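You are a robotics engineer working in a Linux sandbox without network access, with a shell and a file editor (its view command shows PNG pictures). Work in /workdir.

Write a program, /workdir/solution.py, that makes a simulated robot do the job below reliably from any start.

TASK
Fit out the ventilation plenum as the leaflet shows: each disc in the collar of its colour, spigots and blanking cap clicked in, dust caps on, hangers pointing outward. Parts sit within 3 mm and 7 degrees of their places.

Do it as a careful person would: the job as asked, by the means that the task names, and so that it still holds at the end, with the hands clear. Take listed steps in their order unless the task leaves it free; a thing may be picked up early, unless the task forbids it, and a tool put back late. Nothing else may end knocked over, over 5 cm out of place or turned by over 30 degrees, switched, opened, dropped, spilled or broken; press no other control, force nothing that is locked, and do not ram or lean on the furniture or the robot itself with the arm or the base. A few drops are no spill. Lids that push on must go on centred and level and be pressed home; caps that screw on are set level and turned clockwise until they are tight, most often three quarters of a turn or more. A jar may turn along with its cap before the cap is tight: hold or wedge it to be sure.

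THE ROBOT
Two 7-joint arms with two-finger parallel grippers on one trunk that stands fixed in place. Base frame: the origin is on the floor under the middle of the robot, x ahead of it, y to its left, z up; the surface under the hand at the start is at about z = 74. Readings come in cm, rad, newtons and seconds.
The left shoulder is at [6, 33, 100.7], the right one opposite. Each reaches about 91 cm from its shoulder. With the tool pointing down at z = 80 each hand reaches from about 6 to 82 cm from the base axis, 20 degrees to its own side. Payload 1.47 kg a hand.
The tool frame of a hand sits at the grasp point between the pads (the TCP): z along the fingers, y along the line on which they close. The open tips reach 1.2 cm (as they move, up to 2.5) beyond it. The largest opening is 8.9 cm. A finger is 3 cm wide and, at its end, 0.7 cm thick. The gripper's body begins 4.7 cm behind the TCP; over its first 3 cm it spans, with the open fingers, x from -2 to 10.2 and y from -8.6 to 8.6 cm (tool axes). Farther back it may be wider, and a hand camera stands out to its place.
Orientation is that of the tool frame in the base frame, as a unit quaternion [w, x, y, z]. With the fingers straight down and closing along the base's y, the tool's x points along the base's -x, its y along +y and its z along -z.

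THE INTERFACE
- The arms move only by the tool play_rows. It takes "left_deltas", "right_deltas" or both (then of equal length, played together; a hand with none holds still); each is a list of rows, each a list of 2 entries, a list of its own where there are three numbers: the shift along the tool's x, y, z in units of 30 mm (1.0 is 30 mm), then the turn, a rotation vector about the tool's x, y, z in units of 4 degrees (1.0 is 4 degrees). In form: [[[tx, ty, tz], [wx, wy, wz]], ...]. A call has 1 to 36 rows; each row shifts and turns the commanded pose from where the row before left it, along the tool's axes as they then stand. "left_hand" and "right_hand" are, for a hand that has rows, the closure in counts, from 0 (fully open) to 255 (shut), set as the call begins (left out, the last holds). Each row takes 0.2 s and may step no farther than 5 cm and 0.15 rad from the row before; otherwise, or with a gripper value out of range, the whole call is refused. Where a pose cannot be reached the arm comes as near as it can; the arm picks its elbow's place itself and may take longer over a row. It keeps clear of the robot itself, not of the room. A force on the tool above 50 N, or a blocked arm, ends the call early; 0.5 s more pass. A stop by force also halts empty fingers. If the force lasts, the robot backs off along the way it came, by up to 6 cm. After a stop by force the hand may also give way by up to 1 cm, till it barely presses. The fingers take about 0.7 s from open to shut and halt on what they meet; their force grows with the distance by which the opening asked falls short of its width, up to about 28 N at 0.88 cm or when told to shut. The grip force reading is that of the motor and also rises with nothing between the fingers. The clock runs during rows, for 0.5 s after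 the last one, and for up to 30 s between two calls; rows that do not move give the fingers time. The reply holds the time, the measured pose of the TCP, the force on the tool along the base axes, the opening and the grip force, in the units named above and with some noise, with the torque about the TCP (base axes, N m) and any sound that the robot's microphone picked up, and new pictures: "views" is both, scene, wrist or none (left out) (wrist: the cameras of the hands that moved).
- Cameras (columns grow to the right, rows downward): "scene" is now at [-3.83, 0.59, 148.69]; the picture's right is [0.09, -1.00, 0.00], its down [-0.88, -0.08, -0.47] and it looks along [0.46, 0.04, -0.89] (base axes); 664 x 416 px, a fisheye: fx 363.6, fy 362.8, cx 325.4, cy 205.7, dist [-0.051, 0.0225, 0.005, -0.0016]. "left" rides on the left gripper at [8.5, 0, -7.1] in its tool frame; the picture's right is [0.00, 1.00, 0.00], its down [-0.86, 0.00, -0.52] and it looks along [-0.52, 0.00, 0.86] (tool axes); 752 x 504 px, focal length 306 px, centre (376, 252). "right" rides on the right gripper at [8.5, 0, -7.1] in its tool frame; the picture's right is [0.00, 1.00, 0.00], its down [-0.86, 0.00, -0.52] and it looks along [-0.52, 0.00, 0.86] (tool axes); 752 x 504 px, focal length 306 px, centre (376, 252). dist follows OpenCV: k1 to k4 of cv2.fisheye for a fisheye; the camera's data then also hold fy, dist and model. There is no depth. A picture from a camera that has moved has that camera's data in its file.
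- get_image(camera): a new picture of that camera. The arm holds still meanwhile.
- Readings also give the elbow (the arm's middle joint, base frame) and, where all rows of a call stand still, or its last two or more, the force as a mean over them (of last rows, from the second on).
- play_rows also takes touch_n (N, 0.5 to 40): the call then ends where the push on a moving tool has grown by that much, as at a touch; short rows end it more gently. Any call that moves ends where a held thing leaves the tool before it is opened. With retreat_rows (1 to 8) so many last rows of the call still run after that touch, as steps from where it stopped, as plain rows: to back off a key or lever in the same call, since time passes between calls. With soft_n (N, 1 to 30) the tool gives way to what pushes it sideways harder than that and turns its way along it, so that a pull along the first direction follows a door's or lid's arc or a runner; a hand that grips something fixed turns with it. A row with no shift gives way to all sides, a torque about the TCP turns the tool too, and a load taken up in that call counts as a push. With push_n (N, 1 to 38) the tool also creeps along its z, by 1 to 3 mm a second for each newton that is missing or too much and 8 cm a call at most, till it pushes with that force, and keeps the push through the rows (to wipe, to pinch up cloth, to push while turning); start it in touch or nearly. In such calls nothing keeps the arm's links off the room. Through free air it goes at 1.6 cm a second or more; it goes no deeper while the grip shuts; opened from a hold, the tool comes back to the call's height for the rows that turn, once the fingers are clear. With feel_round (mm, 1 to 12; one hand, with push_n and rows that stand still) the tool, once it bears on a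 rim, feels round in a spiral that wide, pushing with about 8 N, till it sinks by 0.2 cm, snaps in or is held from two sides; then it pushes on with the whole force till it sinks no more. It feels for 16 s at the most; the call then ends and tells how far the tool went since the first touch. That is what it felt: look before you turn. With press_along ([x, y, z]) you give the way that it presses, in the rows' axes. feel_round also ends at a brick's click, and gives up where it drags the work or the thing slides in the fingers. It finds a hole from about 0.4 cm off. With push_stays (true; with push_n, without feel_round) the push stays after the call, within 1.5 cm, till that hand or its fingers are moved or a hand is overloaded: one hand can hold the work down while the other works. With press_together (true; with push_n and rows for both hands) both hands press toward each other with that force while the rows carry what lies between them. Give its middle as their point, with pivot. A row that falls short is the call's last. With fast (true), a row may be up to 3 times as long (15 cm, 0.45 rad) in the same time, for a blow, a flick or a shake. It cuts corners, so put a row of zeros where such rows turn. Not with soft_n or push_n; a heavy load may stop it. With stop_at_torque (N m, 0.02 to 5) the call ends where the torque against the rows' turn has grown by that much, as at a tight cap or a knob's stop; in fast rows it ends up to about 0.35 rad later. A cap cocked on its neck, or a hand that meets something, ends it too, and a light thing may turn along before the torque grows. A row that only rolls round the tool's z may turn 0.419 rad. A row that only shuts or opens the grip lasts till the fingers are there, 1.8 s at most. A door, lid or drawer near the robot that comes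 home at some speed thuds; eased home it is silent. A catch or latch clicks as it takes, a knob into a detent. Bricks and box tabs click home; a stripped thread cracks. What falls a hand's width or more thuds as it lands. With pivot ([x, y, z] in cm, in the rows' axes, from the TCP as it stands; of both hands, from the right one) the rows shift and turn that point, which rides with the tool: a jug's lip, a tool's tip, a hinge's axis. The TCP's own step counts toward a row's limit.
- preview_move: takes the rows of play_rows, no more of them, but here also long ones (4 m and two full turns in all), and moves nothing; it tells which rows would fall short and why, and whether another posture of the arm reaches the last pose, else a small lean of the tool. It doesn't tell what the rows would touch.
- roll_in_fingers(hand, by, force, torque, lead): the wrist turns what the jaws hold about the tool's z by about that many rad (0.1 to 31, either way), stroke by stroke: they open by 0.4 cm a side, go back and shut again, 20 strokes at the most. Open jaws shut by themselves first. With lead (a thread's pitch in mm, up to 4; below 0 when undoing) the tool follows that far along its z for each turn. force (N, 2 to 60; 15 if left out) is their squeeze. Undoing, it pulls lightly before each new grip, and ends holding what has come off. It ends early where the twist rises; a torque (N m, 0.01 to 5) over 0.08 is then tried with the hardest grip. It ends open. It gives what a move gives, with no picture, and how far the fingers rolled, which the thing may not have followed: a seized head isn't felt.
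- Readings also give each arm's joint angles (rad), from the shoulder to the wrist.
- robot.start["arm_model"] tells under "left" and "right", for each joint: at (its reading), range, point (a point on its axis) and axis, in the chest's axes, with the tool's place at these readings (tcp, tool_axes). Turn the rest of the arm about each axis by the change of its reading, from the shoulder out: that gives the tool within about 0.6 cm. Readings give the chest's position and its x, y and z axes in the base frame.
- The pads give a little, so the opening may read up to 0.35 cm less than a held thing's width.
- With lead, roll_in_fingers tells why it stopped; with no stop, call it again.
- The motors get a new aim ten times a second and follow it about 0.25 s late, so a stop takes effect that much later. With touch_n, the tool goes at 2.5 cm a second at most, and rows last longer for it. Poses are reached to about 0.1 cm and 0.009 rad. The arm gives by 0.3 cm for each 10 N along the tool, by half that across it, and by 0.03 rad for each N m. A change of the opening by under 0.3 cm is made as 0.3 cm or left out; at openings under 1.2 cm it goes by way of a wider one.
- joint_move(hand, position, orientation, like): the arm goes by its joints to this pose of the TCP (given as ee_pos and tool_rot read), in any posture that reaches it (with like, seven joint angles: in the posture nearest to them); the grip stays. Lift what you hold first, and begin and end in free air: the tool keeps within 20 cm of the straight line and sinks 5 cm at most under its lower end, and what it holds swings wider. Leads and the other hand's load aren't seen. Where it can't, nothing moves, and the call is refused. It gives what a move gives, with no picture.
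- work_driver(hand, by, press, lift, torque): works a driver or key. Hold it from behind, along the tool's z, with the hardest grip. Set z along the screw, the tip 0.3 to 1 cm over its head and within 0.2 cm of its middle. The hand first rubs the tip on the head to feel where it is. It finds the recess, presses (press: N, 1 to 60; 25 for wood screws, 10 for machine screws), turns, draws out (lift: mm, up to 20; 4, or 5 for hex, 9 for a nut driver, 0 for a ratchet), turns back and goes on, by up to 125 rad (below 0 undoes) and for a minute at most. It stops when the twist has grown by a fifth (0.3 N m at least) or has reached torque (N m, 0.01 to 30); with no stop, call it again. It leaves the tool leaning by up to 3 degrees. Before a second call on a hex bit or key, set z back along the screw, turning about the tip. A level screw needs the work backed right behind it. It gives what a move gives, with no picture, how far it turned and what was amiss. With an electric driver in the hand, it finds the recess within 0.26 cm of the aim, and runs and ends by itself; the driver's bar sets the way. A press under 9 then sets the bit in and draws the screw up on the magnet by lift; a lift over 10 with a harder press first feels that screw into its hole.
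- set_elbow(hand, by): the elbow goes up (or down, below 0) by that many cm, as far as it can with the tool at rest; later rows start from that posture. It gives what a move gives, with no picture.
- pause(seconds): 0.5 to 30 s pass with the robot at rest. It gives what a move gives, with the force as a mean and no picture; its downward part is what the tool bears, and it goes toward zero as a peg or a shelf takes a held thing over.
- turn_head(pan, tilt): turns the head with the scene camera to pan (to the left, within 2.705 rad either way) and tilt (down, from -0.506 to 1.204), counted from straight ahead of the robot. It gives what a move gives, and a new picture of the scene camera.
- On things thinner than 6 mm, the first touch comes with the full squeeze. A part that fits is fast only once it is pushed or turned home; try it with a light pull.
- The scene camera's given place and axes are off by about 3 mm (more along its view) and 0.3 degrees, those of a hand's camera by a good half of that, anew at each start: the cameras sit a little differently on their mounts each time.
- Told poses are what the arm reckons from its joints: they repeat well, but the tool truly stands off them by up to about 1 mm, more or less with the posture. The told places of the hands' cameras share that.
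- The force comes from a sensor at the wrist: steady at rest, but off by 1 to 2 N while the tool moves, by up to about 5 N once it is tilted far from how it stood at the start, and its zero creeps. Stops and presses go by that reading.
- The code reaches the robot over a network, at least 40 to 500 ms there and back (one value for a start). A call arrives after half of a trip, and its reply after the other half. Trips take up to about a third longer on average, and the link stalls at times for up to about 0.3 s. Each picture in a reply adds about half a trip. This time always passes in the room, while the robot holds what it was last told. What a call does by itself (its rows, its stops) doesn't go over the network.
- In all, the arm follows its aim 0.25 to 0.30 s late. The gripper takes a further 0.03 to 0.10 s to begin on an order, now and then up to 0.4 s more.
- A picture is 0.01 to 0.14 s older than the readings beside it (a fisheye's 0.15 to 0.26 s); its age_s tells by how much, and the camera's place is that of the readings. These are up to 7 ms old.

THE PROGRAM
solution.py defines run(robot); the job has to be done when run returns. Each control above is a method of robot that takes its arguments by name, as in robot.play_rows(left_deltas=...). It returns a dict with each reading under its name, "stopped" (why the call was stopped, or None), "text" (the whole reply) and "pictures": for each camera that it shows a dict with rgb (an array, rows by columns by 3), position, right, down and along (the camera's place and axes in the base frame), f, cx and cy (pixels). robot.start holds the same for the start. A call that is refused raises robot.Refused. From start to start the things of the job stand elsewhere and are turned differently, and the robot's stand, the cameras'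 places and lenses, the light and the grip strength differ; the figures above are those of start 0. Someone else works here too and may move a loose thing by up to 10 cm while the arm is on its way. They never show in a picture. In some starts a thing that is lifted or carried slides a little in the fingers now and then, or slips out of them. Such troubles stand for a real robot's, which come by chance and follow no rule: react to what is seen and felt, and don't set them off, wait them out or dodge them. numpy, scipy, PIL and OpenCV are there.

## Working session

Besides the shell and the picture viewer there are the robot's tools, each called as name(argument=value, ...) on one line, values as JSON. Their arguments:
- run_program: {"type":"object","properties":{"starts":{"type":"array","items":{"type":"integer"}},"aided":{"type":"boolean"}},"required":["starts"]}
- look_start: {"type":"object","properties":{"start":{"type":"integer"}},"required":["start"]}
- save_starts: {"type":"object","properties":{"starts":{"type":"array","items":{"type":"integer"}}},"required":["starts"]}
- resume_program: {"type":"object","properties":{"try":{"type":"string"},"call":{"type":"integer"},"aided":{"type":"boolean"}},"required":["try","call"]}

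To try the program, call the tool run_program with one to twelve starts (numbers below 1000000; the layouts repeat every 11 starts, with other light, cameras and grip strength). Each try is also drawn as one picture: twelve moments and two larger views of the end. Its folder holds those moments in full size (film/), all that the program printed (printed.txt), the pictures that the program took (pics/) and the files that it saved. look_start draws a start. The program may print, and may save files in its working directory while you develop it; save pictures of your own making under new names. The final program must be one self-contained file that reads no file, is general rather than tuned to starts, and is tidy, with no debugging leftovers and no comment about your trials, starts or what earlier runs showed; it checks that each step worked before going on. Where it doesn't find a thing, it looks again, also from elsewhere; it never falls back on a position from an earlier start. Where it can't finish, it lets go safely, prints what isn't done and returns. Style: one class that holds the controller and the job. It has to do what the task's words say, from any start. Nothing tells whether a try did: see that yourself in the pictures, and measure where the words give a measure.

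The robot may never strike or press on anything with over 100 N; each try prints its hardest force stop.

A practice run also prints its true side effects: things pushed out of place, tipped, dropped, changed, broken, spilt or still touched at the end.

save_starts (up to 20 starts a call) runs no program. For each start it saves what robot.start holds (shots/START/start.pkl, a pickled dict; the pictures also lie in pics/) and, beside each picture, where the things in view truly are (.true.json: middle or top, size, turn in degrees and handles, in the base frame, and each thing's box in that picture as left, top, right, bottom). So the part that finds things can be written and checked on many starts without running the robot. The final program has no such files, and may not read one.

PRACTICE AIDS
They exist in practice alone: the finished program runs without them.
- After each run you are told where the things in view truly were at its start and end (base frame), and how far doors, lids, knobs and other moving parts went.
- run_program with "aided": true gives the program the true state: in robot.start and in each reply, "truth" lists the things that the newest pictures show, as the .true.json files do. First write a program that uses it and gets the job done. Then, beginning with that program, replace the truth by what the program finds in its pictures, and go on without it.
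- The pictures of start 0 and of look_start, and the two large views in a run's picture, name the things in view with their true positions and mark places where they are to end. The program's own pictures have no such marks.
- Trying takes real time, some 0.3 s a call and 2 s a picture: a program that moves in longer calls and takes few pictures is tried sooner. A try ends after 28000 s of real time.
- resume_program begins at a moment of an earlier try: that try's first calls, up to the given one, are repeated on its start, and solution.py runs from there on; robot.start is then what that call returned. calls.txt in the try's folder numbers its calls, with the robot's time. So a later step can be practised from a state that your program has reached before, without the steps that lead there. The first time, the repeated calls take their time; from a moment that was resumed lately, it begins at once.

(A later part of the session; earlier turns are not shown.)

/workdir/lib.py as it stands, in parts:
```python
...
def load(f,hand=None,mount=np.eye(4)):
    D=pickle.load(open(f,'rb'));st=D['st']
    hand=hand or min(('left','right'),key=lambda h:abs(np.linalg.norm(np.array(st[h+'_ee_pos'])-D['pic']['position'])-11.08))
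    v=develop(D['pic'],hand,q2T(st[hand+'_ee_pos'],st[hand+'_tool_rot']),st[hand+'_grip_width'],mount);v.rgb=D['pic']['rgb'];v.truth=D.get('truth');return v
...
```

```bash
cd /workdir; cat src/30_maps.py; cat dbg.py; cat mk.sh; sed -n 205,240p runs/022_start22/calls.txt | cut -c1-220
```

```text
# ---------------------------------------------------------------- maps of the bench

CELL = 0.3
MAP_ORIGIN, MAP_SIZE = np.array([5.0, -90.0]), (600, 370)


def cells_of(points):
    """Map coordinates, as the column and row of a picture, of points in the base frame."""
    return (np.asarray(points)[..., :2] - MAP_ORIGIN) / CELL


def points_of(mask, height):
    return np.column_stack([np.column_stack([columns, rows]) * CELL + MAP_ORIGIN, np.full(len(rows), height)])


def paint(image, points, value):
    """Fill the convex hull of points on a map."""
    hull = cv2.convexHull(np.round(cells_of(points) * 16).astype(np.int32))
    return cv2.fillConvexPoly(image, hull, float(value), shift=4)


def region(points):
    return paint(np.zeros(MAP_SIZE, np.uint8), points, 1) > 0


def brush(radius):
    return cv2.getStructuringElement(cv2.MORPH_ELLIPSE, (2 * round(radius / CELL) + 1,) * 2)


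def grown(mask, radius):
    """A mask grown by a radius, or shrunk if that is negative."""
    return (cv2.dilate if radius > 0 else cv2.erode)(mask.astype(np.uint8), brush(abs(radius))) > 0


def around(point, radius):
    return region(circle(radius, 32) + point)


def patches(mask):
    """The connected parts of a mask, the largest first."""
    _, labels, stats, _ = cv2.connectedComponentsWithStats(mask.astype(np.uint8))
    return (labels == number + 1 for number in np.argsort(-stats[1:, cv2.CC_STAT_AREA]))


def colour_map(views, colour, area, height, others=()):
    shares = np.zeros(MAP_SIZE, np.float32)
    shares[area] = colour_share(views, points_of(area, height), colour, others)
    return shares


def height_map(things, ground, omit=None):
    """The ground raised to the tops of the things' solids, without the round solids that are centred on omit."""
    heights = np.zeros(MAP_SIZE, np.float32)
    for corners in sorted(hulls_of(things), key=lambda corners: corners[:, 2].max()):
        if omit is None or len(corners) == 8 or np.linalg.norm(corners.mean(0)[:2] - omit[:2, 3]) > 0.5:
            paint(heights, corners, corners[:, 2].max())
    return np.maximum(heights, ground)


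def widened(heights, margin):
    return cv2.dilate(heights, brush(margin))


def headroom(heights, tools, points):
    """For each pose, how far the lowest of the points that ride with it stands over a height map."""
    room = []
    for first in range(0, len(tools), 100):
        moved = apply(tools[first:first + 100], points)
        room.extend((moved[..., 2] - lookup(heights, cells_of(moved))).min(1))
    return np.array(room)


# ---------------------------------------------------------------- finding things

def find_plenum(views):
    """The plenum's pose from its pattern of coloured collars, or None."""
    area = region(grid((20, 95), (-55, 55)))
    shares = [colour_map(views, colour, area, BENCH_HEIGHT + COLLAR_TOP - 0.4) for colour in DISCS]
    ring = brush(3.1).astype(np.float32)
    ring[3:-3, 3:-3] -= brush(2.2)
    rings = np.max([cv2.filter2D(share, -1, ring / ring.sum()) for share in shares], axis=0)
    places = points_of(grown(rings > 0.25, 12) & area, BENCH_HEIGHT)
    if not len(places):
        return None
    found = []
    for heading in range(-88, 90, 4):
        offsets = apply(spin("z", heading), [(*centre, 0) for centre in COLLARS])
        score = lookup(rings, cells_of(places[:, None] + offsets)).sum(1)
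        found.append((score.max(), pose(places[score.argmax()]) @ spin("z", heading)))
    T = max(found, key=lambda item: item[0])[1]
    T, support = fit(views, PLENUM, T, (1, 1, 0.1, 0, 0, 3), reaches=(8, 6, 6, 5, 5, 4))
    return T if support > 0.2 else None


def collar_colours(views, plenum):
    """The colour of each collar."""
    colours = [*DISCS, "black"]
    rims = [apply(plenum, circle(2.85, 24, COLLAR_TOP) + (*centre, 0)) for centre in COLLARS]
    shares = [{colour: colour_share(views, rim, colour).mean() for colour in colours} for rim in rims]
    return max(itertools.permutations(colours), key=lambda order: sum(map(dict.get, shares, order)))


def find_bench(views, plenum):
    """The bench top: the rectangle, square to the plenum, as far as the bench's colour goes."""
    xs, ys = np.arange(-40, 45, 0.5), np.arange(-70, 70, 0.5)
    top = colour_share(views, apply(plenum, grid(xs, ys, [0])), "bench").reshape(len(xs), -1) > 0.55

    def extent(places, filled):
        gaps = np.r_[places[0], places[(filled < 0.25) & (np.abs(places) > 19)], places[-1]]
        return gaps[gaps < 0].max(), gaps[gaps > 0].min()
    return region(apply(plenum, grid(extent(xs, top[:, np.abs(ys) < 55].mean(1)),
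                                     extent(ys, top[np.abs(xs) < 18].mean(0)), [0])))


def find_leaflet(views, area, plenum):
    """The pose of the middle of the leaflet's foot, or None."""
    level = plenum.pose[2, 3]
    white = grown(grown(colour_map(views, "white", area, level, [plenum]) > 0.6, -0.6), 0.6)
    core = grown(grown(white, 4), -6)
    if not core.any():
        return None
    sheet = points_of(grown(next(patches(core)), 4.5) & white, level)

    def foot(heading):
        local = apply(spin("z", -heading), sheet)
        return local[local[:, 0] < np.percentile(local[:, 0], 0.5) + 2]
    heading = max(range(-25, 26), key=lambda heading: len(foot(heading)))
    T = spin("z", heading) @ pose(foot(heading).mean(0) - (1, 0, 0))
    shifts = grid(span(1.5, 0.3), span(10, 0.3), [0]) @ T[:3, :3].T
    T = pose(shifts[match_shifts(views, LEAFLET, T @ spin("y", LEAFLET_LEAN), shifts).argmax()]) @ T
    leaning, _ = fit(views, LEAFLET, T @ spin("y", LEAFLET_LEAN), (1, 1, 0.1, 0, 0, 3), (), T, (8, 6, 4, 3, 2))
    return leaning @ spin("y", -LEAFLET_LEAN)


def clearest(views, point, others, count):
    """The nearest few views that show a point."""
    def shows(view):
        eye = view.camera[:3, 3]
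        return lookup(view.free, project(view, point)) and not any(
            hidden(other.body, other.pose, point[None], eye, 0)[0] for other in others)
    return sorted(filter(shows, views), key=lambda view: np.linalg.norm(view.camera[:3, 3] - point))[:count]


def find_things(views, kind, colour, area, level, others):
    """Fitted poses and their support for the things of a kind and colour in an area, the best first."""
    tinted = colour_map(views, colour, area, level + kind.probe, others) > 0.4
    tinted = grown(tinted, 0.3) & grown(grown(tinted, -0.3), 0.6)
    body, found = kind.bodies[colour], []
    for patch in patches(grown(grown(tinted, 2), kind.spread - 2) & area):
        places = points_of(patch, level)
        middle = places[np.linalg.norm(places - places.mean(0), axis=1).argmin()]
        near = clearest(views, middle + UP * kind.probe, others, 4)
        if not near:
            continue
        scores = np.array([match_shifts(near, body, pose(middle) @ rest, places - middle) for rest in kind.rests])
        while scores.max() > 0.18:
            rest, place = np.unravel_index(scores.argmax(), scores.shape)
            found.append(settle(near, kind, body, pose(places[place]) @ kind.rests[rest], level, others))
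            scores[:, np.linalg.norm(places - places[place], axis=1) < 4] = 0
    tops = cv2.erode(height_map(others, np.float32(level + 0.3)), brush(0.6))
    return sorted((item for item in found if headroom(tops, item[0][None], body.edges[:, 0])[0] > -1),
                  key=lambda item: -item[1])


def tiles(places):
    """Places in groups that are small enough to be seen alike."""
    while len(places):
        middle = places[np.linalg.norm(places - places[0], axis=1) < 6.5].mean(0)
        near = np.linalg.norm(places - middle, axis=1) < 6.5
        yield places[near]
        places = places[~near]


def find_fallen(views, kind, colour, area, level, others, perched):
    """Fitted poses and their support for parts that lie in any way: on the bench, or perched on other things."""
    body, found = kind.bodies[colour], []
    tops = height_map([other for other in others if other.body is not LEAFLET_ROOM], np.float32(level))
    area = area & (height_map(others, tops) == tops) & ((tops > level) | (not perched))
    if perched:
        alike = [other for other in others if getattr(other, "colour", None) == colour]
        tinted = colour_map(views, colour, area, tops[area] + 1, alike) > 0.6
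    else:
        tinted = colour_map(views, colour, area, level + 1.5, others) > 0.4
    tinted = grown(grown(grown(tinted, 0.6), -1.2), 1.8) & (np.indices(MAP_SIZE).sum(0) % 2 == 0)
    views, under = [unexplained(view, others) for view in views], cv2.erode(tops, brush(0.3))
    for places in tiles(points_of(tinted, 0)):
        middle = places.mean(0) + UP * (np.median(lookup(tops, cells_of(places))) if perched else level)
        near, guesses = clearest(views, middle + 2.5 * UP, others, 3), []
        if len(near) < 1 + perched:
            continue
        for rest in kind.tumbles:
            points = apply(rest, body.edges[::5, 0])
            heights = (lookup(under, cells_of(places[:, None] + points)) - points[:, 2]).max(1) if perched else level
            spots = places + np.outer(heights, UP)
            scores = match_shifts(near, body, pose(middle) @ rest, spots - middle)
            guesses.append((scores.max(), pose(spots[scores.argmax()]) @ rest))
        for _, T in sorted(guesses, key=lambda guess: -guess[0])[:30]:
            for slack in ((0.3, 0.3, 0.02, 0.3, 0.3, 6), (0.5, 0.5, 0.3, 6, 6, 6)):
                T, support = fit(near, body, T, slack, others, reaches=(3, 2, 2, 1.5))
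                sunk = level - apply(T, body.corners)[:, 2].min()
                if support > SIGHTED and sunk < 0.3 and -1.6 < headroom(under, T[None], body.corners)[0] < 0.6:
                    found.append((T, support))
    return [(T, support - 0.03) for T, support in found
            if coloured(views, Record(body=body, pose=T, colour=colour), others) > 0.7]


# ======== development only
import pickle, time, os, traceback, resource
np.set_printoptions(precision=2, suppress=True, linewidth=200)
RESUME = None
def yaw_of(T): return math.degrees(math.atan2(T[1, 0], T[0, 0]))
def fmt(T): return f"({T[0,3]:.2f},{T[1,3]:.2f},{T[2,3]:.2f} y{yaw_of(T):.0f} t{tilt_of(T):.1f})"
def brief(x):
    if isinstance(x, np.ndarray): return fmt(x) if x.shape == (4, 4) else str(np.round(x, 2)) if x.size < 8 else f'arr{x.shape}'
    if isinstance(x, Record):
        if hasattr(x, 'moves'): return f'drag({x.cost:.1f} {x.hand} {fmt(x.source.pose)} -> {fmt(x.moves[-1] @ x.source.pose)})'
        if hasattr(x, 'cost'): return f"plan({x.cost:.1f}" + (f" {x.hand} {x.source.part.colour} {x.source.part.name} {fmt(x.source.pose)} -> {fmt(x.goal)} {'seat' if x.target.seat else 'VIA'} w{x.grip.width} lean {180-tilt_of(x.source.pose@x.grasp):.0f})" if hasattr(x, 'hand') else ')')
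        if hasattr(x, 'name'): return f"{x.colour} {x.name} {fmt(x.pose)}"
        return 'rec'
    if isinstance(x, (list, tuple)): return f'[{len(x)}]'
    if isinstance(x, float): return f'{x:.2f}'
    return str(x)[:60]
_fit = fit
LOG = open('log.txt', 'w', buffering=1)
def fit(views, body, T, slack, *a, **k):
    Q, s = _fit(views, body, T, slack, *a, **k)
    if JOB.stack and JOB.stack[-1] not in ('take_stock', 'find_workplace'): JOB.log(f'fit {fmt(T)} -> {fmt(Q)} sup {s:.2f}')
    return Q, s
class Debug(PlenumJob):
    n, stack, truth = 0, [], None
    def log(self, s): LOG.write(f"{self.n:4d} {self.state['time_s']:6.1f} {' ' * len(self.stack)}{s}\n")
    def call(self, control, **arguments):
        opts = ' '.join(f'{k}={brief(v)}' for k, v in arguments.items() if k not in ('fast', 'press_along', 'orientation', 'like', 'hand', 'position'))
        try: r = super().call(control, **arguments)
        except self.robot.Refused as x:
            self.log(f'. {control} {opts} REFUSED {x}'); raise
        self.n += 1
        extra = ' | '.join(l[:150] for l in r['text'].splitlines() if l.startswith(('heard', 'stopped', 'the ', 'row ')) or 'short' in l)
        if 'truth' in r and control == 'get_image': self.truth = r['truth']
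        if control == 'get_image':
            pickle.dump(dict(n=self.n, hand=self.hand, tool=self.tool(), opening=self.reading('grip_width'), mounts=self.mounts, levels=self.bench_levels, truth=r.get('truth'), stack=list(self.stack),
                             pic={k: v for k, v in r['pictures'][arguments['camera']].items() if k != 'rgb'}, plenum=self.plenum and self.plenum.pose,
                             held=self.held and (self.held.part.name, self.held.in_hand), things=[(getattr(t, 'name', None), t.pose) for t in self.things()]), META); META.flush()
        self.log(f". {control[:4]} {opts.replace('_deltas','')} > {self.hand[0]} {self.tool()[:3,3]} F{self.reading('contact_force')} w{self.reading('grip_width')}" + (f" q{np.round(self.reading('joint angles'),1)} e{np.round(self.reading('elbow'))}" if arguments.get('fast') else '') + f" {extra}")
        return r
    def true_of(self, name, T):
        body = list(KINDS[name].bodies.values())[0]; mid = body.middle if name != 'hanger' else np.array([1.5, 0, 4.25]); c = apply(T, mid)
        ts = [t for t in self.truth or [] if name in t['name']]
        if not ts: return ''
        t = min(ts, key=lambda t: np.linalg.norm(c - t['centre'])); per = {'hanger': 360, 'disc': 60, 'spigot': 15}.get(name, 180)
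        return f"TRUE err {c - t['centre']} yaw {(yaw_of(T) - t['yaw'] + per / 2) % per - per / 2:.1f} tilt {tilt_of(T):.1f}/{t['tilt']}"
    def after(self, m, a, out):
        if m == 'locate': self.log(self.true_of(a[0].name, a[0].pose))
        if m == 'measure_held': self.log(f'in_hand {self.held.in_hand[:3,3]} ' + self.true_of(self.held.part.name, a[0].tool @ self.held.in_hand))
        if m == 'sits': self.log(self.true_of(a[0].name, a[0].pose) + f' col {coloured(a[1], a[0], self.things()):.2f}')
        if m == 'take_stock': self.log(f'parts {len(self.parts)} ' + '; '.join(brief(p) for p in self.parts if lookup(a[1], cells_of(middle_of(p)))))
        if m == 'find_workplace': self.log('fixtures ' + ' '.join(fmt(f.pose) for f in self.fixtures))
        if m in ('find_workplace', 'insert', 'set_down', 'look_around'):
            def strip(p): return p and Record(name=p.name, colour=p.colour, pose=p.pose)
            pickle.dump(dict(n=self.n, arms=self.arms, mounts=self.mounts, hand=self.hand, bench=np.packbits(self.bench), levels=self.bench_levels, fixtures=self.fixtures, parts=[strip(p) for p in self.parts],
                             seats=[Record(**{**vars(s), 'part': strip(s.part)}) for s in self.seats]), open(f'state_{self.n}.pkl', 'wb'))
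    def find_workplace(self):
        if not RESUME: return super().find_workplace()
        D = pickle.load(open(RESUME, 'rb'))
        def dress(p): return p and new_part(p.name, p.colour, p.pose)
        self.n, self.arms, self.mounts, self.hand, self.bench_levels, self.fixtures = (D[k] for k in ('n', 'arms', 'mounts', 'hand', 'levels', 'fixtures'))
        self.bench = np.unpackbits(D['bench']).reshape(MAP_SIZE) > 0; self.fixtures = [Record(body=b, pose=f.pose) for b, f in zip((PLENUM, LEAFLET_ROOM, RACK), self.fixtures)]; self.plenum = self.fixtures[0]; self.parts = [dress(p) for p in D['parts']]; self.seats = D['seats']
        for s in self.seats: s.part = dress(s.part)
        self.doubt = D.get('doubt')
def wrap(m):
    f = getattr(Debug, m)
    def g(self, *a, **k):
        if m == 'measure_held': self.log('prior ' + self.true_of(self.held.part.name, a[0].tool @ self.held.in_hand).replace('TRUE', 'SLIDE'))
        self.log(f"{m}({', '.join(map(brief, a))})"); self.stack.append(m); t0 = time.process_time()
        try: out = f(self, *a, **k)
        except Exception as x:
            self.stack.pop(); self.log(f'!! {m}: {x!r}'); raise
        self.stack.pop(); dt = time.process_time() - t0
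        if out is not None and not isinstance(out, list) or dt > 3: self.log(f'= {m}: {brief(out)} cpu {dt:.1f}')
        self.after(m, a, out)
        return out
    setattr(Debug, m, g)
for m in '''park find_workplace take_stock look_around views_of_bench righting way_out detour plan locate pick measure_held let_go set_down line_up enter press_home insert sits do_step
 drag recover inspect review reseat free_hand'''.split():
    if hasattr(Debug, m): wrap(m)
def run(robot):
    global JOB, META
    META = open('meta.pkl', 'wb'); JOB = Debug(robot)
    try: JOB.run()
    except Exception: print(traceback.format_exc()[-1500:])
    print('t', JOB.state['time_s'], 'calls', JOB.n, 'cpu', round(time.process_time()), 'MB', resource.getrusage(0).ru_maxrss // 1024)
#!/bin/bash
# mk.sh [final | resume-state-file]
cd /workdir
if [ "$1" = final ]; then cat src/*.py > solution.py; else cat src/*.py dbg.py > solution.py; [ -n "$1" ] && sed -i "s#^RESUME = None#RESUME = '$(realpath $1)'#" solution.py; fi
python3 -m py_compile solution.py && echo built
205 435.0 s get_image
206 437.9 s play_rows
207 440.4 s play_rows
208 440.7 s get_image
209 442.7 s play_rows
210 445.9 s play_rows
211 447.7 s play_rows
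212 450.1 s play_rows
213 451.6 s play_rows
214 454.6 s play_rows
215 454.9 s get_image
216 457.2 s play_rows
217 457.5 s get_image
218 459.8 s play_rows
219 460.1 s get_image
220 466.6 s play_rows
221 467.0 s get_image
222 468.7 s play_rows
223 472.0 s play_rows
224 473.8 s play_rows
225 478.6 s play_rows
226 478.9 s get_image
227 481.5 s play_rows
228 484.1 s play_rows
229 486.1 s play_rows
230 488.2 s play_rows
231 489.9 s play_rows
232 490.2 s get_image
233 493.9 s play_rows
234 497.7 s play_rows
235 499.2 s play_rows
236 500.7 s play_rows
237 502.1 s play_rows
238 502.4 s get_image
239 504.2 s play_rows
240 505.7 s play_rows
```

```bash
cd /workdir; ls runs/022_start22/pics | grep png | tr '\n' ' '; cat mont.py; sed -n 240,480p runs/022_start22/calls.txt | awk '{printf "%s:%s:%s ", $1,$2,substr($4,1,4)}'
```

```text
000_left.png 000_right.png 000_scene.png 005_left.png 007_left.png 009_left.png 015_right.png 017_right.png 020_right.png 022_right.png 026_right.png 029_right.png 032_left.png 036_left.png 039_left.png 043_right.png 050_right.png 058_right.png 063_left.png 069_left.png 072_left.png 074_left.png 077_left.png 083_left.png 091_left.png 094_right.png 101_right.png 108_right.png 111_left.png 117_left.png 125_left.png 127_left.png 133_left.png 141_left.png 143_left.png 149_left.png 156_left.png 158_left.png 164_left.png 170_left.png 172_left.png 178_left.png 185_left.png 187_left.png 192_left.png 194_left.png 197_left.png 200_left.png 205_left.png 212_left.png 214_left.png 219_left.png 227_left.png 229_left.png 235_left.png 242_left.png 245_right.png 253_right.png 255_right.png 257_right.png 259_right.png 265_right.png 271_right.png 278_left.png 286_right.png 288_right.png 290_right.png 297_left.png 304_right.png 306_right.png 308_right.png 315_left.png 323_right.png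 325_right.png 328_right.png 334_left.png 342_right.png 344_right.png 346_right.png 352_left.png 361_right.png 363_right.png 365_right.png 371_left.png 379_right.png 381_right.png 383_right.png 385_right.png 393_right.png 395_right.png 397_right.png 399_right.png 401_right.png 403_right.png 405_right.png 409_left.png 412_left.png 414_left.png 416_left.png 418_left.png 421_left.png 423_left.png 425_left.png 428_right.png 430_right.png 432_right.png 434_right.png 437_right.png 439_right.png 441_right.png 443_right.png 446_left.png 448_left.png 450_left.png 452_left.png 455_right.png 463_right.png 465_right.png 467_right.png 469_right.png 471_right.png 473_right.png 475_right.png 478_left.png 480_left.png 482_left.png 484_left.png 487_left.png 489_left.png 491_left.png 493_left.png 497_right.png 499_right.png 501_right.png 503_right.png 507_right.png 515_right.png 517_right.png 519_right.png import pickle,cv2,numpy as np
for name,ss in (('a',range(0,4)),('b',range(4,8)),('c',range(8,11))):
    rows=[]
    for s in ss:
        d=pickle.load(open(f'shots/{s}/start.pkl','rb'))['pictures']
        r=[cv2.resize(d[c]['rgb'],(664,440),interpolation=cv2.INTER_AREA) for c in ('scene','left','right')]
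        rows.append(np.hstack(r))
    cv2.imwrite(f'v/m_{name}.png',np.vstack(rows)[:,:,::-1])
240:505.7:play 241:507.2:play 242:508.8:play 243:511.7:play 244:513.8:join 245:515.9:play 246:516.2:get_ 247:518.5:play 248:518.9:get_ 249:521.1:play 250:521.5:get_ 251:528.8:play 252:532.5:play 253:534.0:play 254:535.5:play 255:537.0:play 256:537.3:get_ 257:539.1:play 258:540.6:play 259:542.0:play 260:543.5:play 261:547.4:play 262:549.3:play 263:549.6:get_ 264:551.9:play 265:552.2:get_ 266:554.6:play 267:554.9:get_ 268:562.8:play 269:567.5:play 270:569.1:play 271:571.4:play 272:573.6:play 273:574.0:get_ 274:576.6:play 275:578.2:play 276:579.7:play 277:581.9:play 278:584.8:play 279:587.1:join 280:589.6:play 281:589.9:get_ 282:592.2:play 283:592.5:get_ 284:594.8:play 285:595.1:get_ 286:604.8:play 287:609.5:play 288:610.9:play 289:612.4:play 290:613.9:play 291:614.2:get_ 292:616.0:play 293:618.3:play 294:620.1:play 295:621.7:play 296:625.6:play 297:627.7:play 298:628.0:get_ 299:630.3:play 300:630.6:get_ 301:632.9:play 302:633.2:get_ 303:643.9:play 304:648.6:play 305:650.9:play 306:652.5:play 307:654.0:play 308:654.3:get_ 309:656.1:play 310:657.6:play 311:659.0:play 312:660.5:play 313:663.4:play 314:665.6:join 315:667.5:play 316:667.8:get_ 317:670.1:play 318:670.4:get_ 319:672.7:play 320:673.0:get_ 321:683.3:play 322:687.3:play 323:688.7:play 324:690.2:play 325:691.7:play 326:692.0:get_ 327:693.9:play 328:695.3:play 329:697.0:play 330:698.4:play 331:702.3:play 332:704.8:play 333:705.1:get_ 334:707.4:play 335:707.7:get_ 336:710.0:play 337:710.3:get_ 338:721.0:play 339:721.3:get_ 340:723.4:play 341:726.7:play 342:728.5:play 343:730.6:play 344:732.1:play 345:736.5:play 346:736.9:get_ 347:739.1:play 348:739.5:get_ 349:741.8:play 350:742.1:get_ 351:751.2:play 352:751.6:get_ 353:753.9:play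 354:754.2:get_ 355:756.5:play 356:756.8:get_ 357:759.4:play 358:759.8:get_ 359:762.2:play 360:764.3:join 361:766.6:play 362:766.9:get_ 363:769.5:play 364:769.9:get_ 365:772.1:play 366:772.5:get_ 367:775.1:play 368:775.4:get_ 369:809.6:play 370:810.0:get_ 371:812.6:play 372:813.0:get_ 373:816.0:play 374:816.4:get_ 375:819.4:play 376:819.7:get_ 377:822.4:play 378:825.5:play 379:825.8:get_ 380:829.1:play 381:829.4:get_ 382:832.5:play 383:832.8:get_ 384:836.1:play 385:836.4:get_ 386:868.8:play 387:869.1:get_ 388:871.8:play 389:872.1:get_ 390:875.2:play 391:875.5:get_ 392:878.5:play 393:878.9:get_ 394:880.9:play 395:882.8:play 396:883.2:get_ 397:886.2:play 398:886.5:get_ 399:889.6:play 400:889.9:get_ 401:892.4:play 402:892.7:get_ 403:905.0:play 404:907.5:play 405:907.8:get_ 406:909.9:play 407:913.1:play 408:915.1:play 409:916.4:play 410:918.0:play 411:920.7:play 412:921.0:get_ 413:923.3:play 414:923.6:get_ 415:926.0:play 416:926.4:get_ 417:929.5:play 418:929.8:get_ 419:932.3:play 420:932.6:get_ 421:935.7:play 422:936.0:get_ 423:938.6:play 424:938.9:get_ 425:941.6:play 426:944.2:play 427:944.6:get_ 428:947.1:play 429:947.4:get_ 430:949.7:play 431:950.0:get_ 432:952.3:play 433:952.6:get_ 434:985.6:play 435:986.0:get_ 436:989.2:play 437:989.6:get_ 438:991.9:play 439:992.2:get_ 440:994.7:play 441:995.0:get_ 442:997.2:play 443:999.0:join 444:1002.2:play 445:1002.6:get_ 446:1005.1:play 447:1005.4:get_ 448:1008.5:play 449:1008.8:get_ 450:1011.9:play 451:1012.2:get_ 452:1024.5:play 453:1026.4:join 454:1029.3:play 455:1029.6:get_ 456:1031.6:play 457:1034.9:play 458:1037.3:play 459:1038.7:play 460:1040.2:play 461:1042.7:play 462:1043.0:get_ 463:1045.3:play 464:1045.6:get_ 465:1047.9:play 466:1048.2:get_ 467:1052.0:play 
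```

```bash
cd /workdir; cat src/20_vision.py
```

```text
# ---------------------------------------------------------------- pictures

# Hues as log(R / B) and log(G / sqrt(R B)), counted from the hue of the bench top.
HUES = {"bench": (0, 0), "grey": (-0.21, 0), "wood": (0.27, 0.05), "red": (0.75, -0.42), "orange": (0.95, 0.03),
        "yellow": (0.9, 0.42), "green": (-0.28, 0.5), "blue": (-0.9, -0.1), "purple": (-0.47, -0.48)}
CHANNELS = np.array([[1 / 3, 1 / 3, 1 / 3], [1, 0, -1], [-0.5, 1, -0.5]], np.float32)
SUBLEVELS = 64
SIGHTED, CERTAIN = 0.42, 0.52  # shares of a thing's outline that show
TUMBLED = 30  # the tilt from which a part no longer counts as merely propped up


def log_levels(colours):
    """Log brightness and the two hues of each pixel."""
    return cv2.transform(np.log(colours / np.float32(SUBLEVELS) + 16), CHANNELS)


def develop(picture, hand, tool, opening, mount):
    """A view: smoothed colours, the strength and direction of edges, the pixels clear of the hand, and the camera."""
    colours = cv2.GaussianBlur(picture["rgb"].astype(np.int16) * SUBLEVELS, (0, 0), 0.7)
    levels = log_levels(colours)
    dx, dy = (cv2.Sobel(levels, cv2.CV_32F, *order, scale=1 / 8) for order in ((1, 0), (0, 1)))
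    xx, yy, xy = (cv2.GaussianBlur(np.einsum("ijk,ijk->ij", a, b), (0, 0), 0.7)
                  for a, b in ((dx, dx), (dy, dy), (dx, dy)))
    grain = np.dstack([xx - yy, 2 * xy]) / (xx + yy + 0.03 ** 2)[..., None]
    told = pose(picture["position"], np.array([picture[axis] for axis in ("right", "down", "along")]).T)
    told = pose(told[:3, 3], turn_of(told))
    view = Record(colours=colours, grain=(grain * 127).astype(np.int8), hand=hand, tool=tool, told=told,
                  camera=told @ mount, focal=picture["f"], centre=np.array([picture["cx"], picture["cy"]]) - 0.5)
    view.free = clear_of(view, [apply(tool, np.maximum(solid.corners, (-99, -99, -6)))
                                for solid in fingers(round(opening, 1), round(opening, 1)).solids], 4)
    return view


def clear_of(view, hulls, margin):
    """The pixels that lie clear, by a margin, of the picture's border and of the hulls of some sets of points."""
    covered = np.ones(view.colours.shape[:2], np.uint8)
    covered[1:-1, 1:-1] = 0
    for corners in hulls:
        cv2.fillConvexPoly(covered, cv2.convexHull(project(view, corners).clip(-9999, 9999).astype(np.int32)), 1)
    return cv2.dilate(covered, np.ones((2 * margin + 1,) * 2, np.uint8)) == 0


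def hulls_of(things):
    return [apply(thing.pose, solid.corners) for thing in things for solid in thing.body.solids]


def project(view, points):
    local = apply(inverse(view.camera), points)
    return local[..., :2] / np.maximum(local[..., 2:], 0.1) * view.focal + view.centre


def lookup(image, pixels):
    """The nearest pixels of an image; those outside it come from its border."""
    columns = (pixels[..., 0] + 0.5).clip(0, image.shape[1] - 1).astype(np.intp)
    rows = (pixels[..., 1] + 0.5).clip(0, image.shape[0] - 1).astype(np.intp)
    return image.reshape(-1, *image.shape[2:]).take(rows * image.shape[1] + columns, axis=0)


def bench_level(views):
    """Brightness and hue of the bench top: the commonest brownish colour in these views."""
    levels = np.concatenate([log_levels(view.colours[::4, ::4])[view.free[::4, ::4]] for view in views])
    level = np.array([0, 0.27, 0])
    for width in (0.15, 0.12, 0.08):
        level = np.median(levels[np.abs(levels[:, 1:] - level[1:]).max(1) < width], axis=0)
    return level


def sort_colours(view, bench):
    """Give each pixel the number of its nearest hue, and its brightness over that of the bench."""
    levels = log_levels(view.colours) - bench.astype(np.float32)
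    nearest = np.full(levels.shape[:2], np.inf, np.float32)
    view.hues = np.zeros(levels.shape[:2], np.uint8)
    for number, (a, b) in enumerate(HUES.values()):
        distance = (levels[..., 1] - a) ** 2 + (levels[..., 2] - b) ** 2
        view.hues[distance < nearest] = number
        nearest = np.minimum(nearest, distance)
    view.brightness = (levels[..., 0] * 50).clip(-127, 127).astype(np.int8)


def showing(view, pixels, colour):
    """Which pixels have a colour; black and white are the dark and the bright greys."""
    if colour in HUES:
        return lookup(view.hues, pixels) == list(HUES).index(colour)
    brightness = lookup(view.brightness, pixels) / 50
    if colour == "white":
        return (showing(view, pixels, "grey") | showing(view, pixels, "bench")) & (brightness > 0.4)
    return showing(view, pixels, "grey") & (brightness < -0.15)


def colour_share(views, points, colour, others=()):
    """For each point, the share of the views that show a colour there; none counts where it shows another thing."""
    agree, seen, hulls = np.zeros(len(points)), np.full(len(points), 1e-6), hulls_of(others)
    for view in views:
        pixels = project(view, points)
        free = lookup(view.free & clear_of(view, hulls, 1), pixels)
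        agree += showing(view, pixels, colour) & free
        seen += free
    return agree / seen


def coloured(views, part, others):
    """The share of a part's body, as far as the views show its place, that has the part's colour."""
    body, agree = part.body, [False]
    points = apply(part.pose, body.middle + 0.8 * (body.edges[:, 0] - body.middle))
    for view in views:
        shown = lookup(view.free, project(view, points))
        for other in others:
            shown &= ~hidden(other.body, other.pose, points, view.camera[:3, 3], 0)
        agree.extend(showing(view, project(view, points[shown]), part.colour))
    return np.mean(agree)


# ---------------------------------------------------------------- outlines

def outline(view, body, T, others=()):
    """The points of a shape's outline that a view shows, and the normals of the outline in the picture."""
    eye = view.camera[:3, 3]
    sight = apply(inverse(T), eye) - body.edges[:, 0]
    edges = body.edges[(body.edges[:, 2] * sight).sum(1) * (body.edges[:, 3] * sight).sum(1) < 0]
    points, tangents = apply(T, edges[:, 0]), edges[:, 1] @ T[:3, :3].T
    shown = lookup(view.free, project(view, points)) & ~hidden(body, T, points, eye, -0.02)
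    middle = apply(T, body.middle)
    way = unit(eye - middle)
    for other in others:
        apart = middle_of(other) - middle
        if np.linalg.norm(apart - way * max(apart @ way, 0)) < body.radius + other.body.radius:
            shown &= ~hidden(other.body, other.pose, points, eye, 0.1)
    points, tangents = points[shown], tangents[shown]
    along = unit(project(view, points + 0.01 * tangents) - project(view, points))
    return points, along[:, ::-1] * (1, -1)


def unexplained(view, things):
    """The view without the edges that known things account for."""
    grain = view.grain.copy()
    for thing in things:
        points, normals = outline(view, thing.body, thing.pose)
        ends = project(view, points)[:, None] + normals[:, None, ::-1] * ((-2, 2), (2, -2))
        cv2.polylines(grain, ends.round().astype(np.int32), False, 0, 3)
    return Record(**{**vars(view), "grain": grain})


def agreement(view, pixels, normals):
    """From -1 to 1: how clearly the picture has an edge with that normal at each pixel."""
    grain = lookup(view.grain, pixels)
    a, b = normals[..., 0], normals[..., 1]
    return grain[..., 0] * ((a * a - b * b) / 127) + grain[..., 1] * (2 * a * b / 127)


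def match_shifts(views, body, T, shifts, others=()):
    """For each shift of a shape from a pose, how well its outline lies on edges in the views."""
    total, count = np.zeros(len(shifts)), 30
    for view in views:
        points, normals = outline(view, body, T, others)
        stride = 1 + len(points) * len(shifts) // 100000
        points, normals = points[::stride], normals[::stride]
        total += agreement(view, project(view, points + shifts[:, None]), normals).sum(1) * stride
        count += len(points) * stride
    return total / count


def best_match(views, body, T, frame, turns, shifts, others=(), caution=1):
    """The pose that suits the views best among some turns and shifts of T in a frame; caution favours small ones."""
    turned = [stepped(T, np.r_[0, 0, 0, np.radians(turn)], frame) for turn in turns]
    shifts = shifts @ frame[:3, :3].T
    scores = np.array([match_shifts(views, body, candidate, shifts, others) for candidate in turned])
    scores -= caution * (0.002 * np.linalg.norm(turns, axis=1)[:, None] + 0.03 * np.linalg.norm(shifts, axis=1))
    turn, shift = np.unravel_index(scores.argmax(), scores.shape)
    return pose(shifts[shift]) @ turned[turn]


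def edge_terms(view, body, T, others, reach):
    """Pair the outline's points with picture edges up to reach pixels away.

    Gives the points, how their pixels move across the outline as they move, the misses and the weights.
    """
    points, normals = outline(view, body, T, others)
    if not len(points):
        return Record(points=points, slopes=points, misses=np.zeros(0), weights=np.zeros(0), support=np.zeros(0))
    offsets = np.arange(-reach - 1, reach + 1.1, 0.5)
    probes = project(view, points)[:, None] + normals[:, None] * offsets[:, None]
    profile = cv2.remap(view.colours, probes.astype(np.float32), None, cv2.INTER_LINEAR,
                        borderMode=cv2.BORDER_REPLICATE) @ CHANNELS.T
    change = np.linalg.norm(profile[:, 2:] - profile[:, :-2], axis=2)
    before, here, after = change[:, :-2], change[:, 1:-1], change[:, 2:]
    clarity = agreement(view, probes[:, 2:-2], normals[:, None]).clip(min=0) * ((here >= before) & (here > after))
    best = np.arange(len(points)), (clarity * np.sqrt(here) * np.exp(-(offsets[2:-2] / reach) ** 2)).argmax(1)
    between = (after - before)[best] / np.maximum((2 * here - before - after)[best], 1e-6) / 4
    misses = offsets[2:-2][best[1]] + between.clip(-0.25, 0.25)
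    local = apply(inverse(view.camera), points)
    scale = view.focal / local[:, 2]
    slopes = np.column_stack([normals, -(normals * local[:, :2]).sum(1) / local[:, 2]]) * scale[:, None]
    return Record(points=points, slopes=slopes @ view.camera[:3, :3].T, misses=misses,
                  weights=clarity[best] / (1 + (misses / (0.4 * reach)) ** 2),
                  support=clarity[best] * (np.abs(misses) < 0.8 + 0.04 * scale))


def jacobian(terms, frame):
    """How the outline's pixels move as its points are stepped in a frame."""
    turning = np.cross(terms.points - frame[:3, 3], terms.slopes)
    return np.hstack([terms.slopes @ frame[:3, :3], turning @ frame[:3, :3]])


def stiffness(slack):
    """The weight of a prior that lets a pose shift by slack[:3] cm and turn by slack[3:] degrees."""
    return 1 / np.maximum(np.r_[slack[:3], np.radians(slack[3:])], 1e-5) ** 2


def fit(views, body, T, slack, others=(), frame=None, reaches=(4, 3, 2, 2, 1.5)):
    """Move a shape from a pose onto the edges in the views; gives the pose and the share of its outline seen."""
    frame = pose(apply(T, body.middle)) if frame is None else frame
    step, prior = np.zeros(6), stiffness(slack)
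    for reach in reaches:
        normal, pull, support = np.diag(prior), -prior * step, []
        for view in views:
            terms = edge_terms(view, body, stepped(T, step, frame), others, reach)
            J = jacobian(terms, frame @ pose(step[:3]))
            normal = normal + J.T * terms.weights @ J
            pull = pull + J.T * terms.weights @ terms.misses
            support.extend(terms.support)
        step = step + np.linalg.solve(normal, pull)
    return stepped(T, step, frame), sum(support) / (len(support) + 10)


def askew(kind, T):
    """By how many degrees a thing at a pose, or at each of a stack, is tilted from its usual way of lying."""
    return np.degrees(np.arccos(np.clip(T[..., 2, :3] @ kind.rests[0][2, :3], -1, 1)))


def laid_flat(kind, body, T, level):
    """The nearest pose in which a thing lies on the bench in its usual way."""
    up = T[:3, :3] @ kind.rests[0][2, :3]
    turn = unit(np.cross(up, UP)) * math.acos(np.clip(up[2], -1, 1))
    T = stepped(T, np.r_[0, 0, 0, turn], pose(apply(T, body.middle)))
    return lifted(T, level - apply(T, body.corners)[:, 2].min())


def settle(views, kind, body, T, level, others):
    """Fit a thing as lying flat on the bench, unless it clearly fits better propped up; gives pose and support."""
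    free = fit(views, body, T, (0.5, 0.5, 0.3, 4, 4, 5), others)
    flat = laid_flat(kind, body, free[0], level)
    if askew(kind, free[0]) > TUMBLED or abs(flat[2, 3] - free[0][2, 3]) > 2:
        return free
    flat = best_match(views, body, flat, pose(apply(flat, body.middle)), grid([0], [0], span(4, 2)),
                      grid(span(0.6, 0.1), span(0.6, 0.1), [0]), others)
    flat = fit(views, body, flat, (0.5, 0.5, 0.03, 0, 0, 5), others)
    return flat if flat[1] > free[1] - 0.08 else free


def calibrate(views, T, mounts):
    """Fit the plenum's pose and the errors of both cameras' mounts together; gives the pose and the mounts."""
    hands = list(mounts)
    prior = np.concatenate([stiffness((5, 5, 0.03, 0, 0, 10))] + [stiffness((0.03, 0.03, 0.05, 0.04, 0.04, 0.04))] * 2)
    steps = np.concatenate([np.zeros(6)] + [np.r_[mounts[hand][:3, 3], turn_of(mounts[hand])] for hand in hands])
    steps[2] = T[2, 3] - BENCH_HEIGHT
    start = lifted(T, -steps[2])
    for reach in (7, 6, 5, 4, 3, 2, 2, 1.5):
        normal, pull = np.diag(prior), -prior * steps
        for view in views:
            terms = edge_terms(view, PLENUM, T, (), reach)
            J, column = np.zeros((len(terms.points), 18)), 6 + 6 * hands.index(view.hand)
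            J[:, :6], J[:, column:column + 6] = jacobian(terms, T), -jacobian(terms, view.camera)
            normal = normal + J.T * terms.weights @ J
            pull = pull + J.T * terms.weights @ terms.misses
        steps = steps + np.linalg.solve(normal, pull)
        T = start @ pose(steps[:3], steps[3:6])
        mounts = {hand: pose(step[:3], step[3:]) for hand, step in zip(hands, steps[6:].reshape(2, 6))}
        for view in views:
            view.camera = view.told @ mounts[view.hand]
    return T, mounts
```

```bash
cd /workdir; cat mg.py; python3 - <<'E'
import cv2,numpy as np,json
d='runs/022_start22/pics/'
names=['245_right','253_right','255_right','257_right','259_right','265_right','271_right','278_left','286_right','288_right','290_right','297_left']
ims=[]
for n in names:
    im=cv2.imread(d+n+'.png'); j=json.load(open(d+n+'.json'))
    im=cv2.resize(im,(501,336),interpolation=cv2.INTER_AREA)
    cv2.putText(im,n+' '+str(np.round(j['position']).astype(int)),(5,18),0,0.55,(0,0,255),2); ims.append(im)
cv2.imwrite('v/a.png',np.vstack([np.hstack(ims[i:i+3]) for i in range(0,12,3)]))
E
```

```text
import sys,cv2,numpy as np
# usage: mg.py out cols scale rot files...
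out,cols,sc,rot=sys.argv[1],int(sys.argv[2]),float(sys.argv[3]),int(sys.argv[4])
ims=[]
for f in sys.argv[5:]:
    crop=None
    if ':' in f: f,c=f.split(':'); crop=list(map(int,c.split(',')))
    im=cv2.imread(f)
    if crop: im=im[crop[1]:crop[3],crop[0]:crop[2]]
    if rot: im=im[::-1,::-1]
    im=cv2.resize(im,None,fx=sc,fy=sc,interpolation=cv2.INTER_CUBIC if sc>1 else cv2.INTER_AREA)
    cv2.putText(im,f.split('/')[-1][:-4],(3,12),0,0.4,(0,255,255),1)
    ims.append(im)
H=max(i.shape[0] for i in ims);W=max(i.shape[1] for i in ims)
rows=(len(ims)+cols-1)//cols
o=np.zeros((rows*H,cols*W,3),np.uint8)
for k,i in enumerate(ims): o[k//cols*H:k//cols*H+i.shape[0],k%cols*W:k%cols*W+i.shape[1]]=i
cv2.imwrite(out,o)
```

View /workdir/v/a.png

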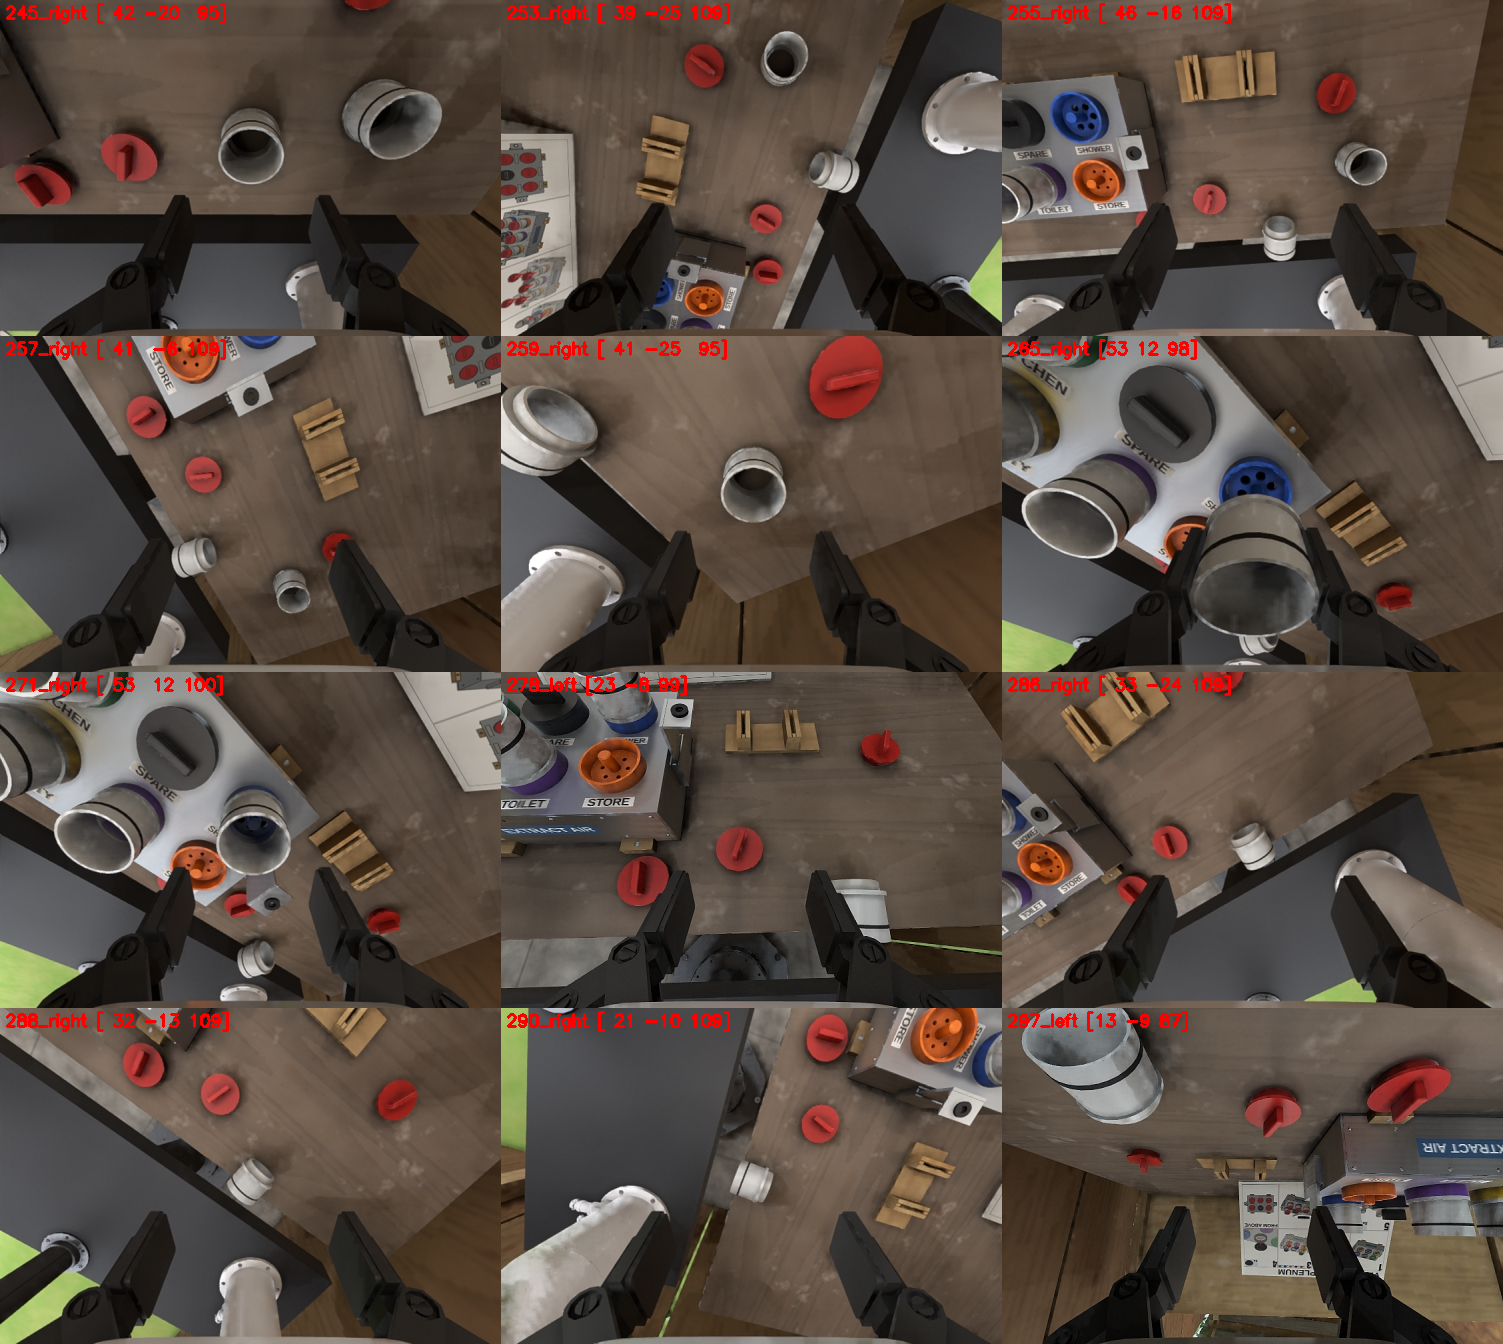

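```bash
cd /workdir; python3 - <<'E'
s=open('dbg.py').read()
if 'STOP =' not in s:
    s=s.replace("RESUME = None\n","RESUME = None\nSTOP = 99999\n")
    s=s.replace("        self.n += 1\n","        self.n += 1\n        if self.n > STOP: raise KeyboardInterrupt\n")
    s=s.replace("    except Exception: print(traceback.format_exc()[-1500:])","    except KeyboardInterrupt: print('stopped')\n    except Exception: print(traceback.format_exc()[-1500:])")
    s=s.replace("l[:150] for l","l[:260] for l")
    open('dbg.py','w').write(s)
E
./mk.sh; sed -i 's/^STOP = 99999/STOP = 352/' solution.py; grep -n "^STOP" solution.py
```

```text
built
1646:STOP = 352
```

run_program(starts=[22], aided=true)

```text
start 22: the program ran to its end; ended at 589 s after 297 calls; force stops 1, the hardest at 52 N; side effects: none; picture: runs/023_start22/film.png
truly, at the start (base frame, cm): green restrictor disc middle [40.9, -5.2, 75.1], turned -78.0 degrees; red dust cap middle [31.7, -7.2, 75.6], turned 161.0 degrees; blue restrictor disc middle [23.7, 16.4, 75.1], turned 45.0 degrees; red dust cap middle [47.5, -29.0, 75.6], turned -21.0 degrees; yellow restrictor disc middle [57.7, 14.7, 75.1], turned -1.0 degrees; red dust cap middle [32.5, 50.8, 75.6], turned -40.0 degrees; purple restrictor disc middle [67.6, 52.6, 75.1], turned -26.0 degrees; red dust cap middle [47.8, 60.8, 75.6], turned -32.0 degrees; orange restrictor disc middle [58.0, -28.5, 75.1], turned 143.0 degrees; red dust cap middle [28.1, 3.9, 75.6], turned 5.0 degrees; hanger bracket middle [66.6, -22.2, 74.2], turned -66.0 degrees; hanger bracket middle [58.6, 4.4, 74.2], turned 86.0 degrees; duct spigot middle [65.2, 41.2, 76.7], turned 56.0 degrees; black blanking cap middle [47.4, 46.0, 75.6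], turned -10.0 degrees; duct spigot middle [59.0, 27.3, 76.7], turned 5.0 degrees; duct spigot middle [48.4, 35.0, 76.7], turned -93.0 degrees
truly, at the end (base frame, cm): red dust cap middle [38.8, 13.9, 87.8], turned 90.0 degrees; red dust cap middle [38.7, 5.6, 87.8], turned 90.0 degrees; red dust cap middle [47.1, 22.4, 87.8], turned -90.0 degrees; red dust cap middle [47.1, 5.4, 87.8], turned -90.0 degrees; red dust cap middle [38.8, 22.5, 87.8], turned 90.0 degrees; hanger bracket middle [42.5, -1.5, 81.2], turned -90.0 degrees; hanger bracket middle [42.6, 29.5, 81.2], turned 90.0 degrees; duct spigot middle [38.8, 22.5, 84.6], turned 148.0 degrees; black blanking cap middle [47.0, 14.0, 83.5], turned -90.0 degrees; duct spigot middle [38.8, 14.0, 84.6], turned -71.0 degrees; duct spigot middle [47.1, 22.5, 84.6], turned -151.0 degrees; duct spigot middle [47.1, 5.5, 84.6], turned 24.0 degrees; duct spigot middle [38.7, 5.5, 84.6], turned 130.0 degrees
dust cap: the part left the fingers
The plenum is fitted out.
t 589.1 calls 297 cpu 44 MB 151
```

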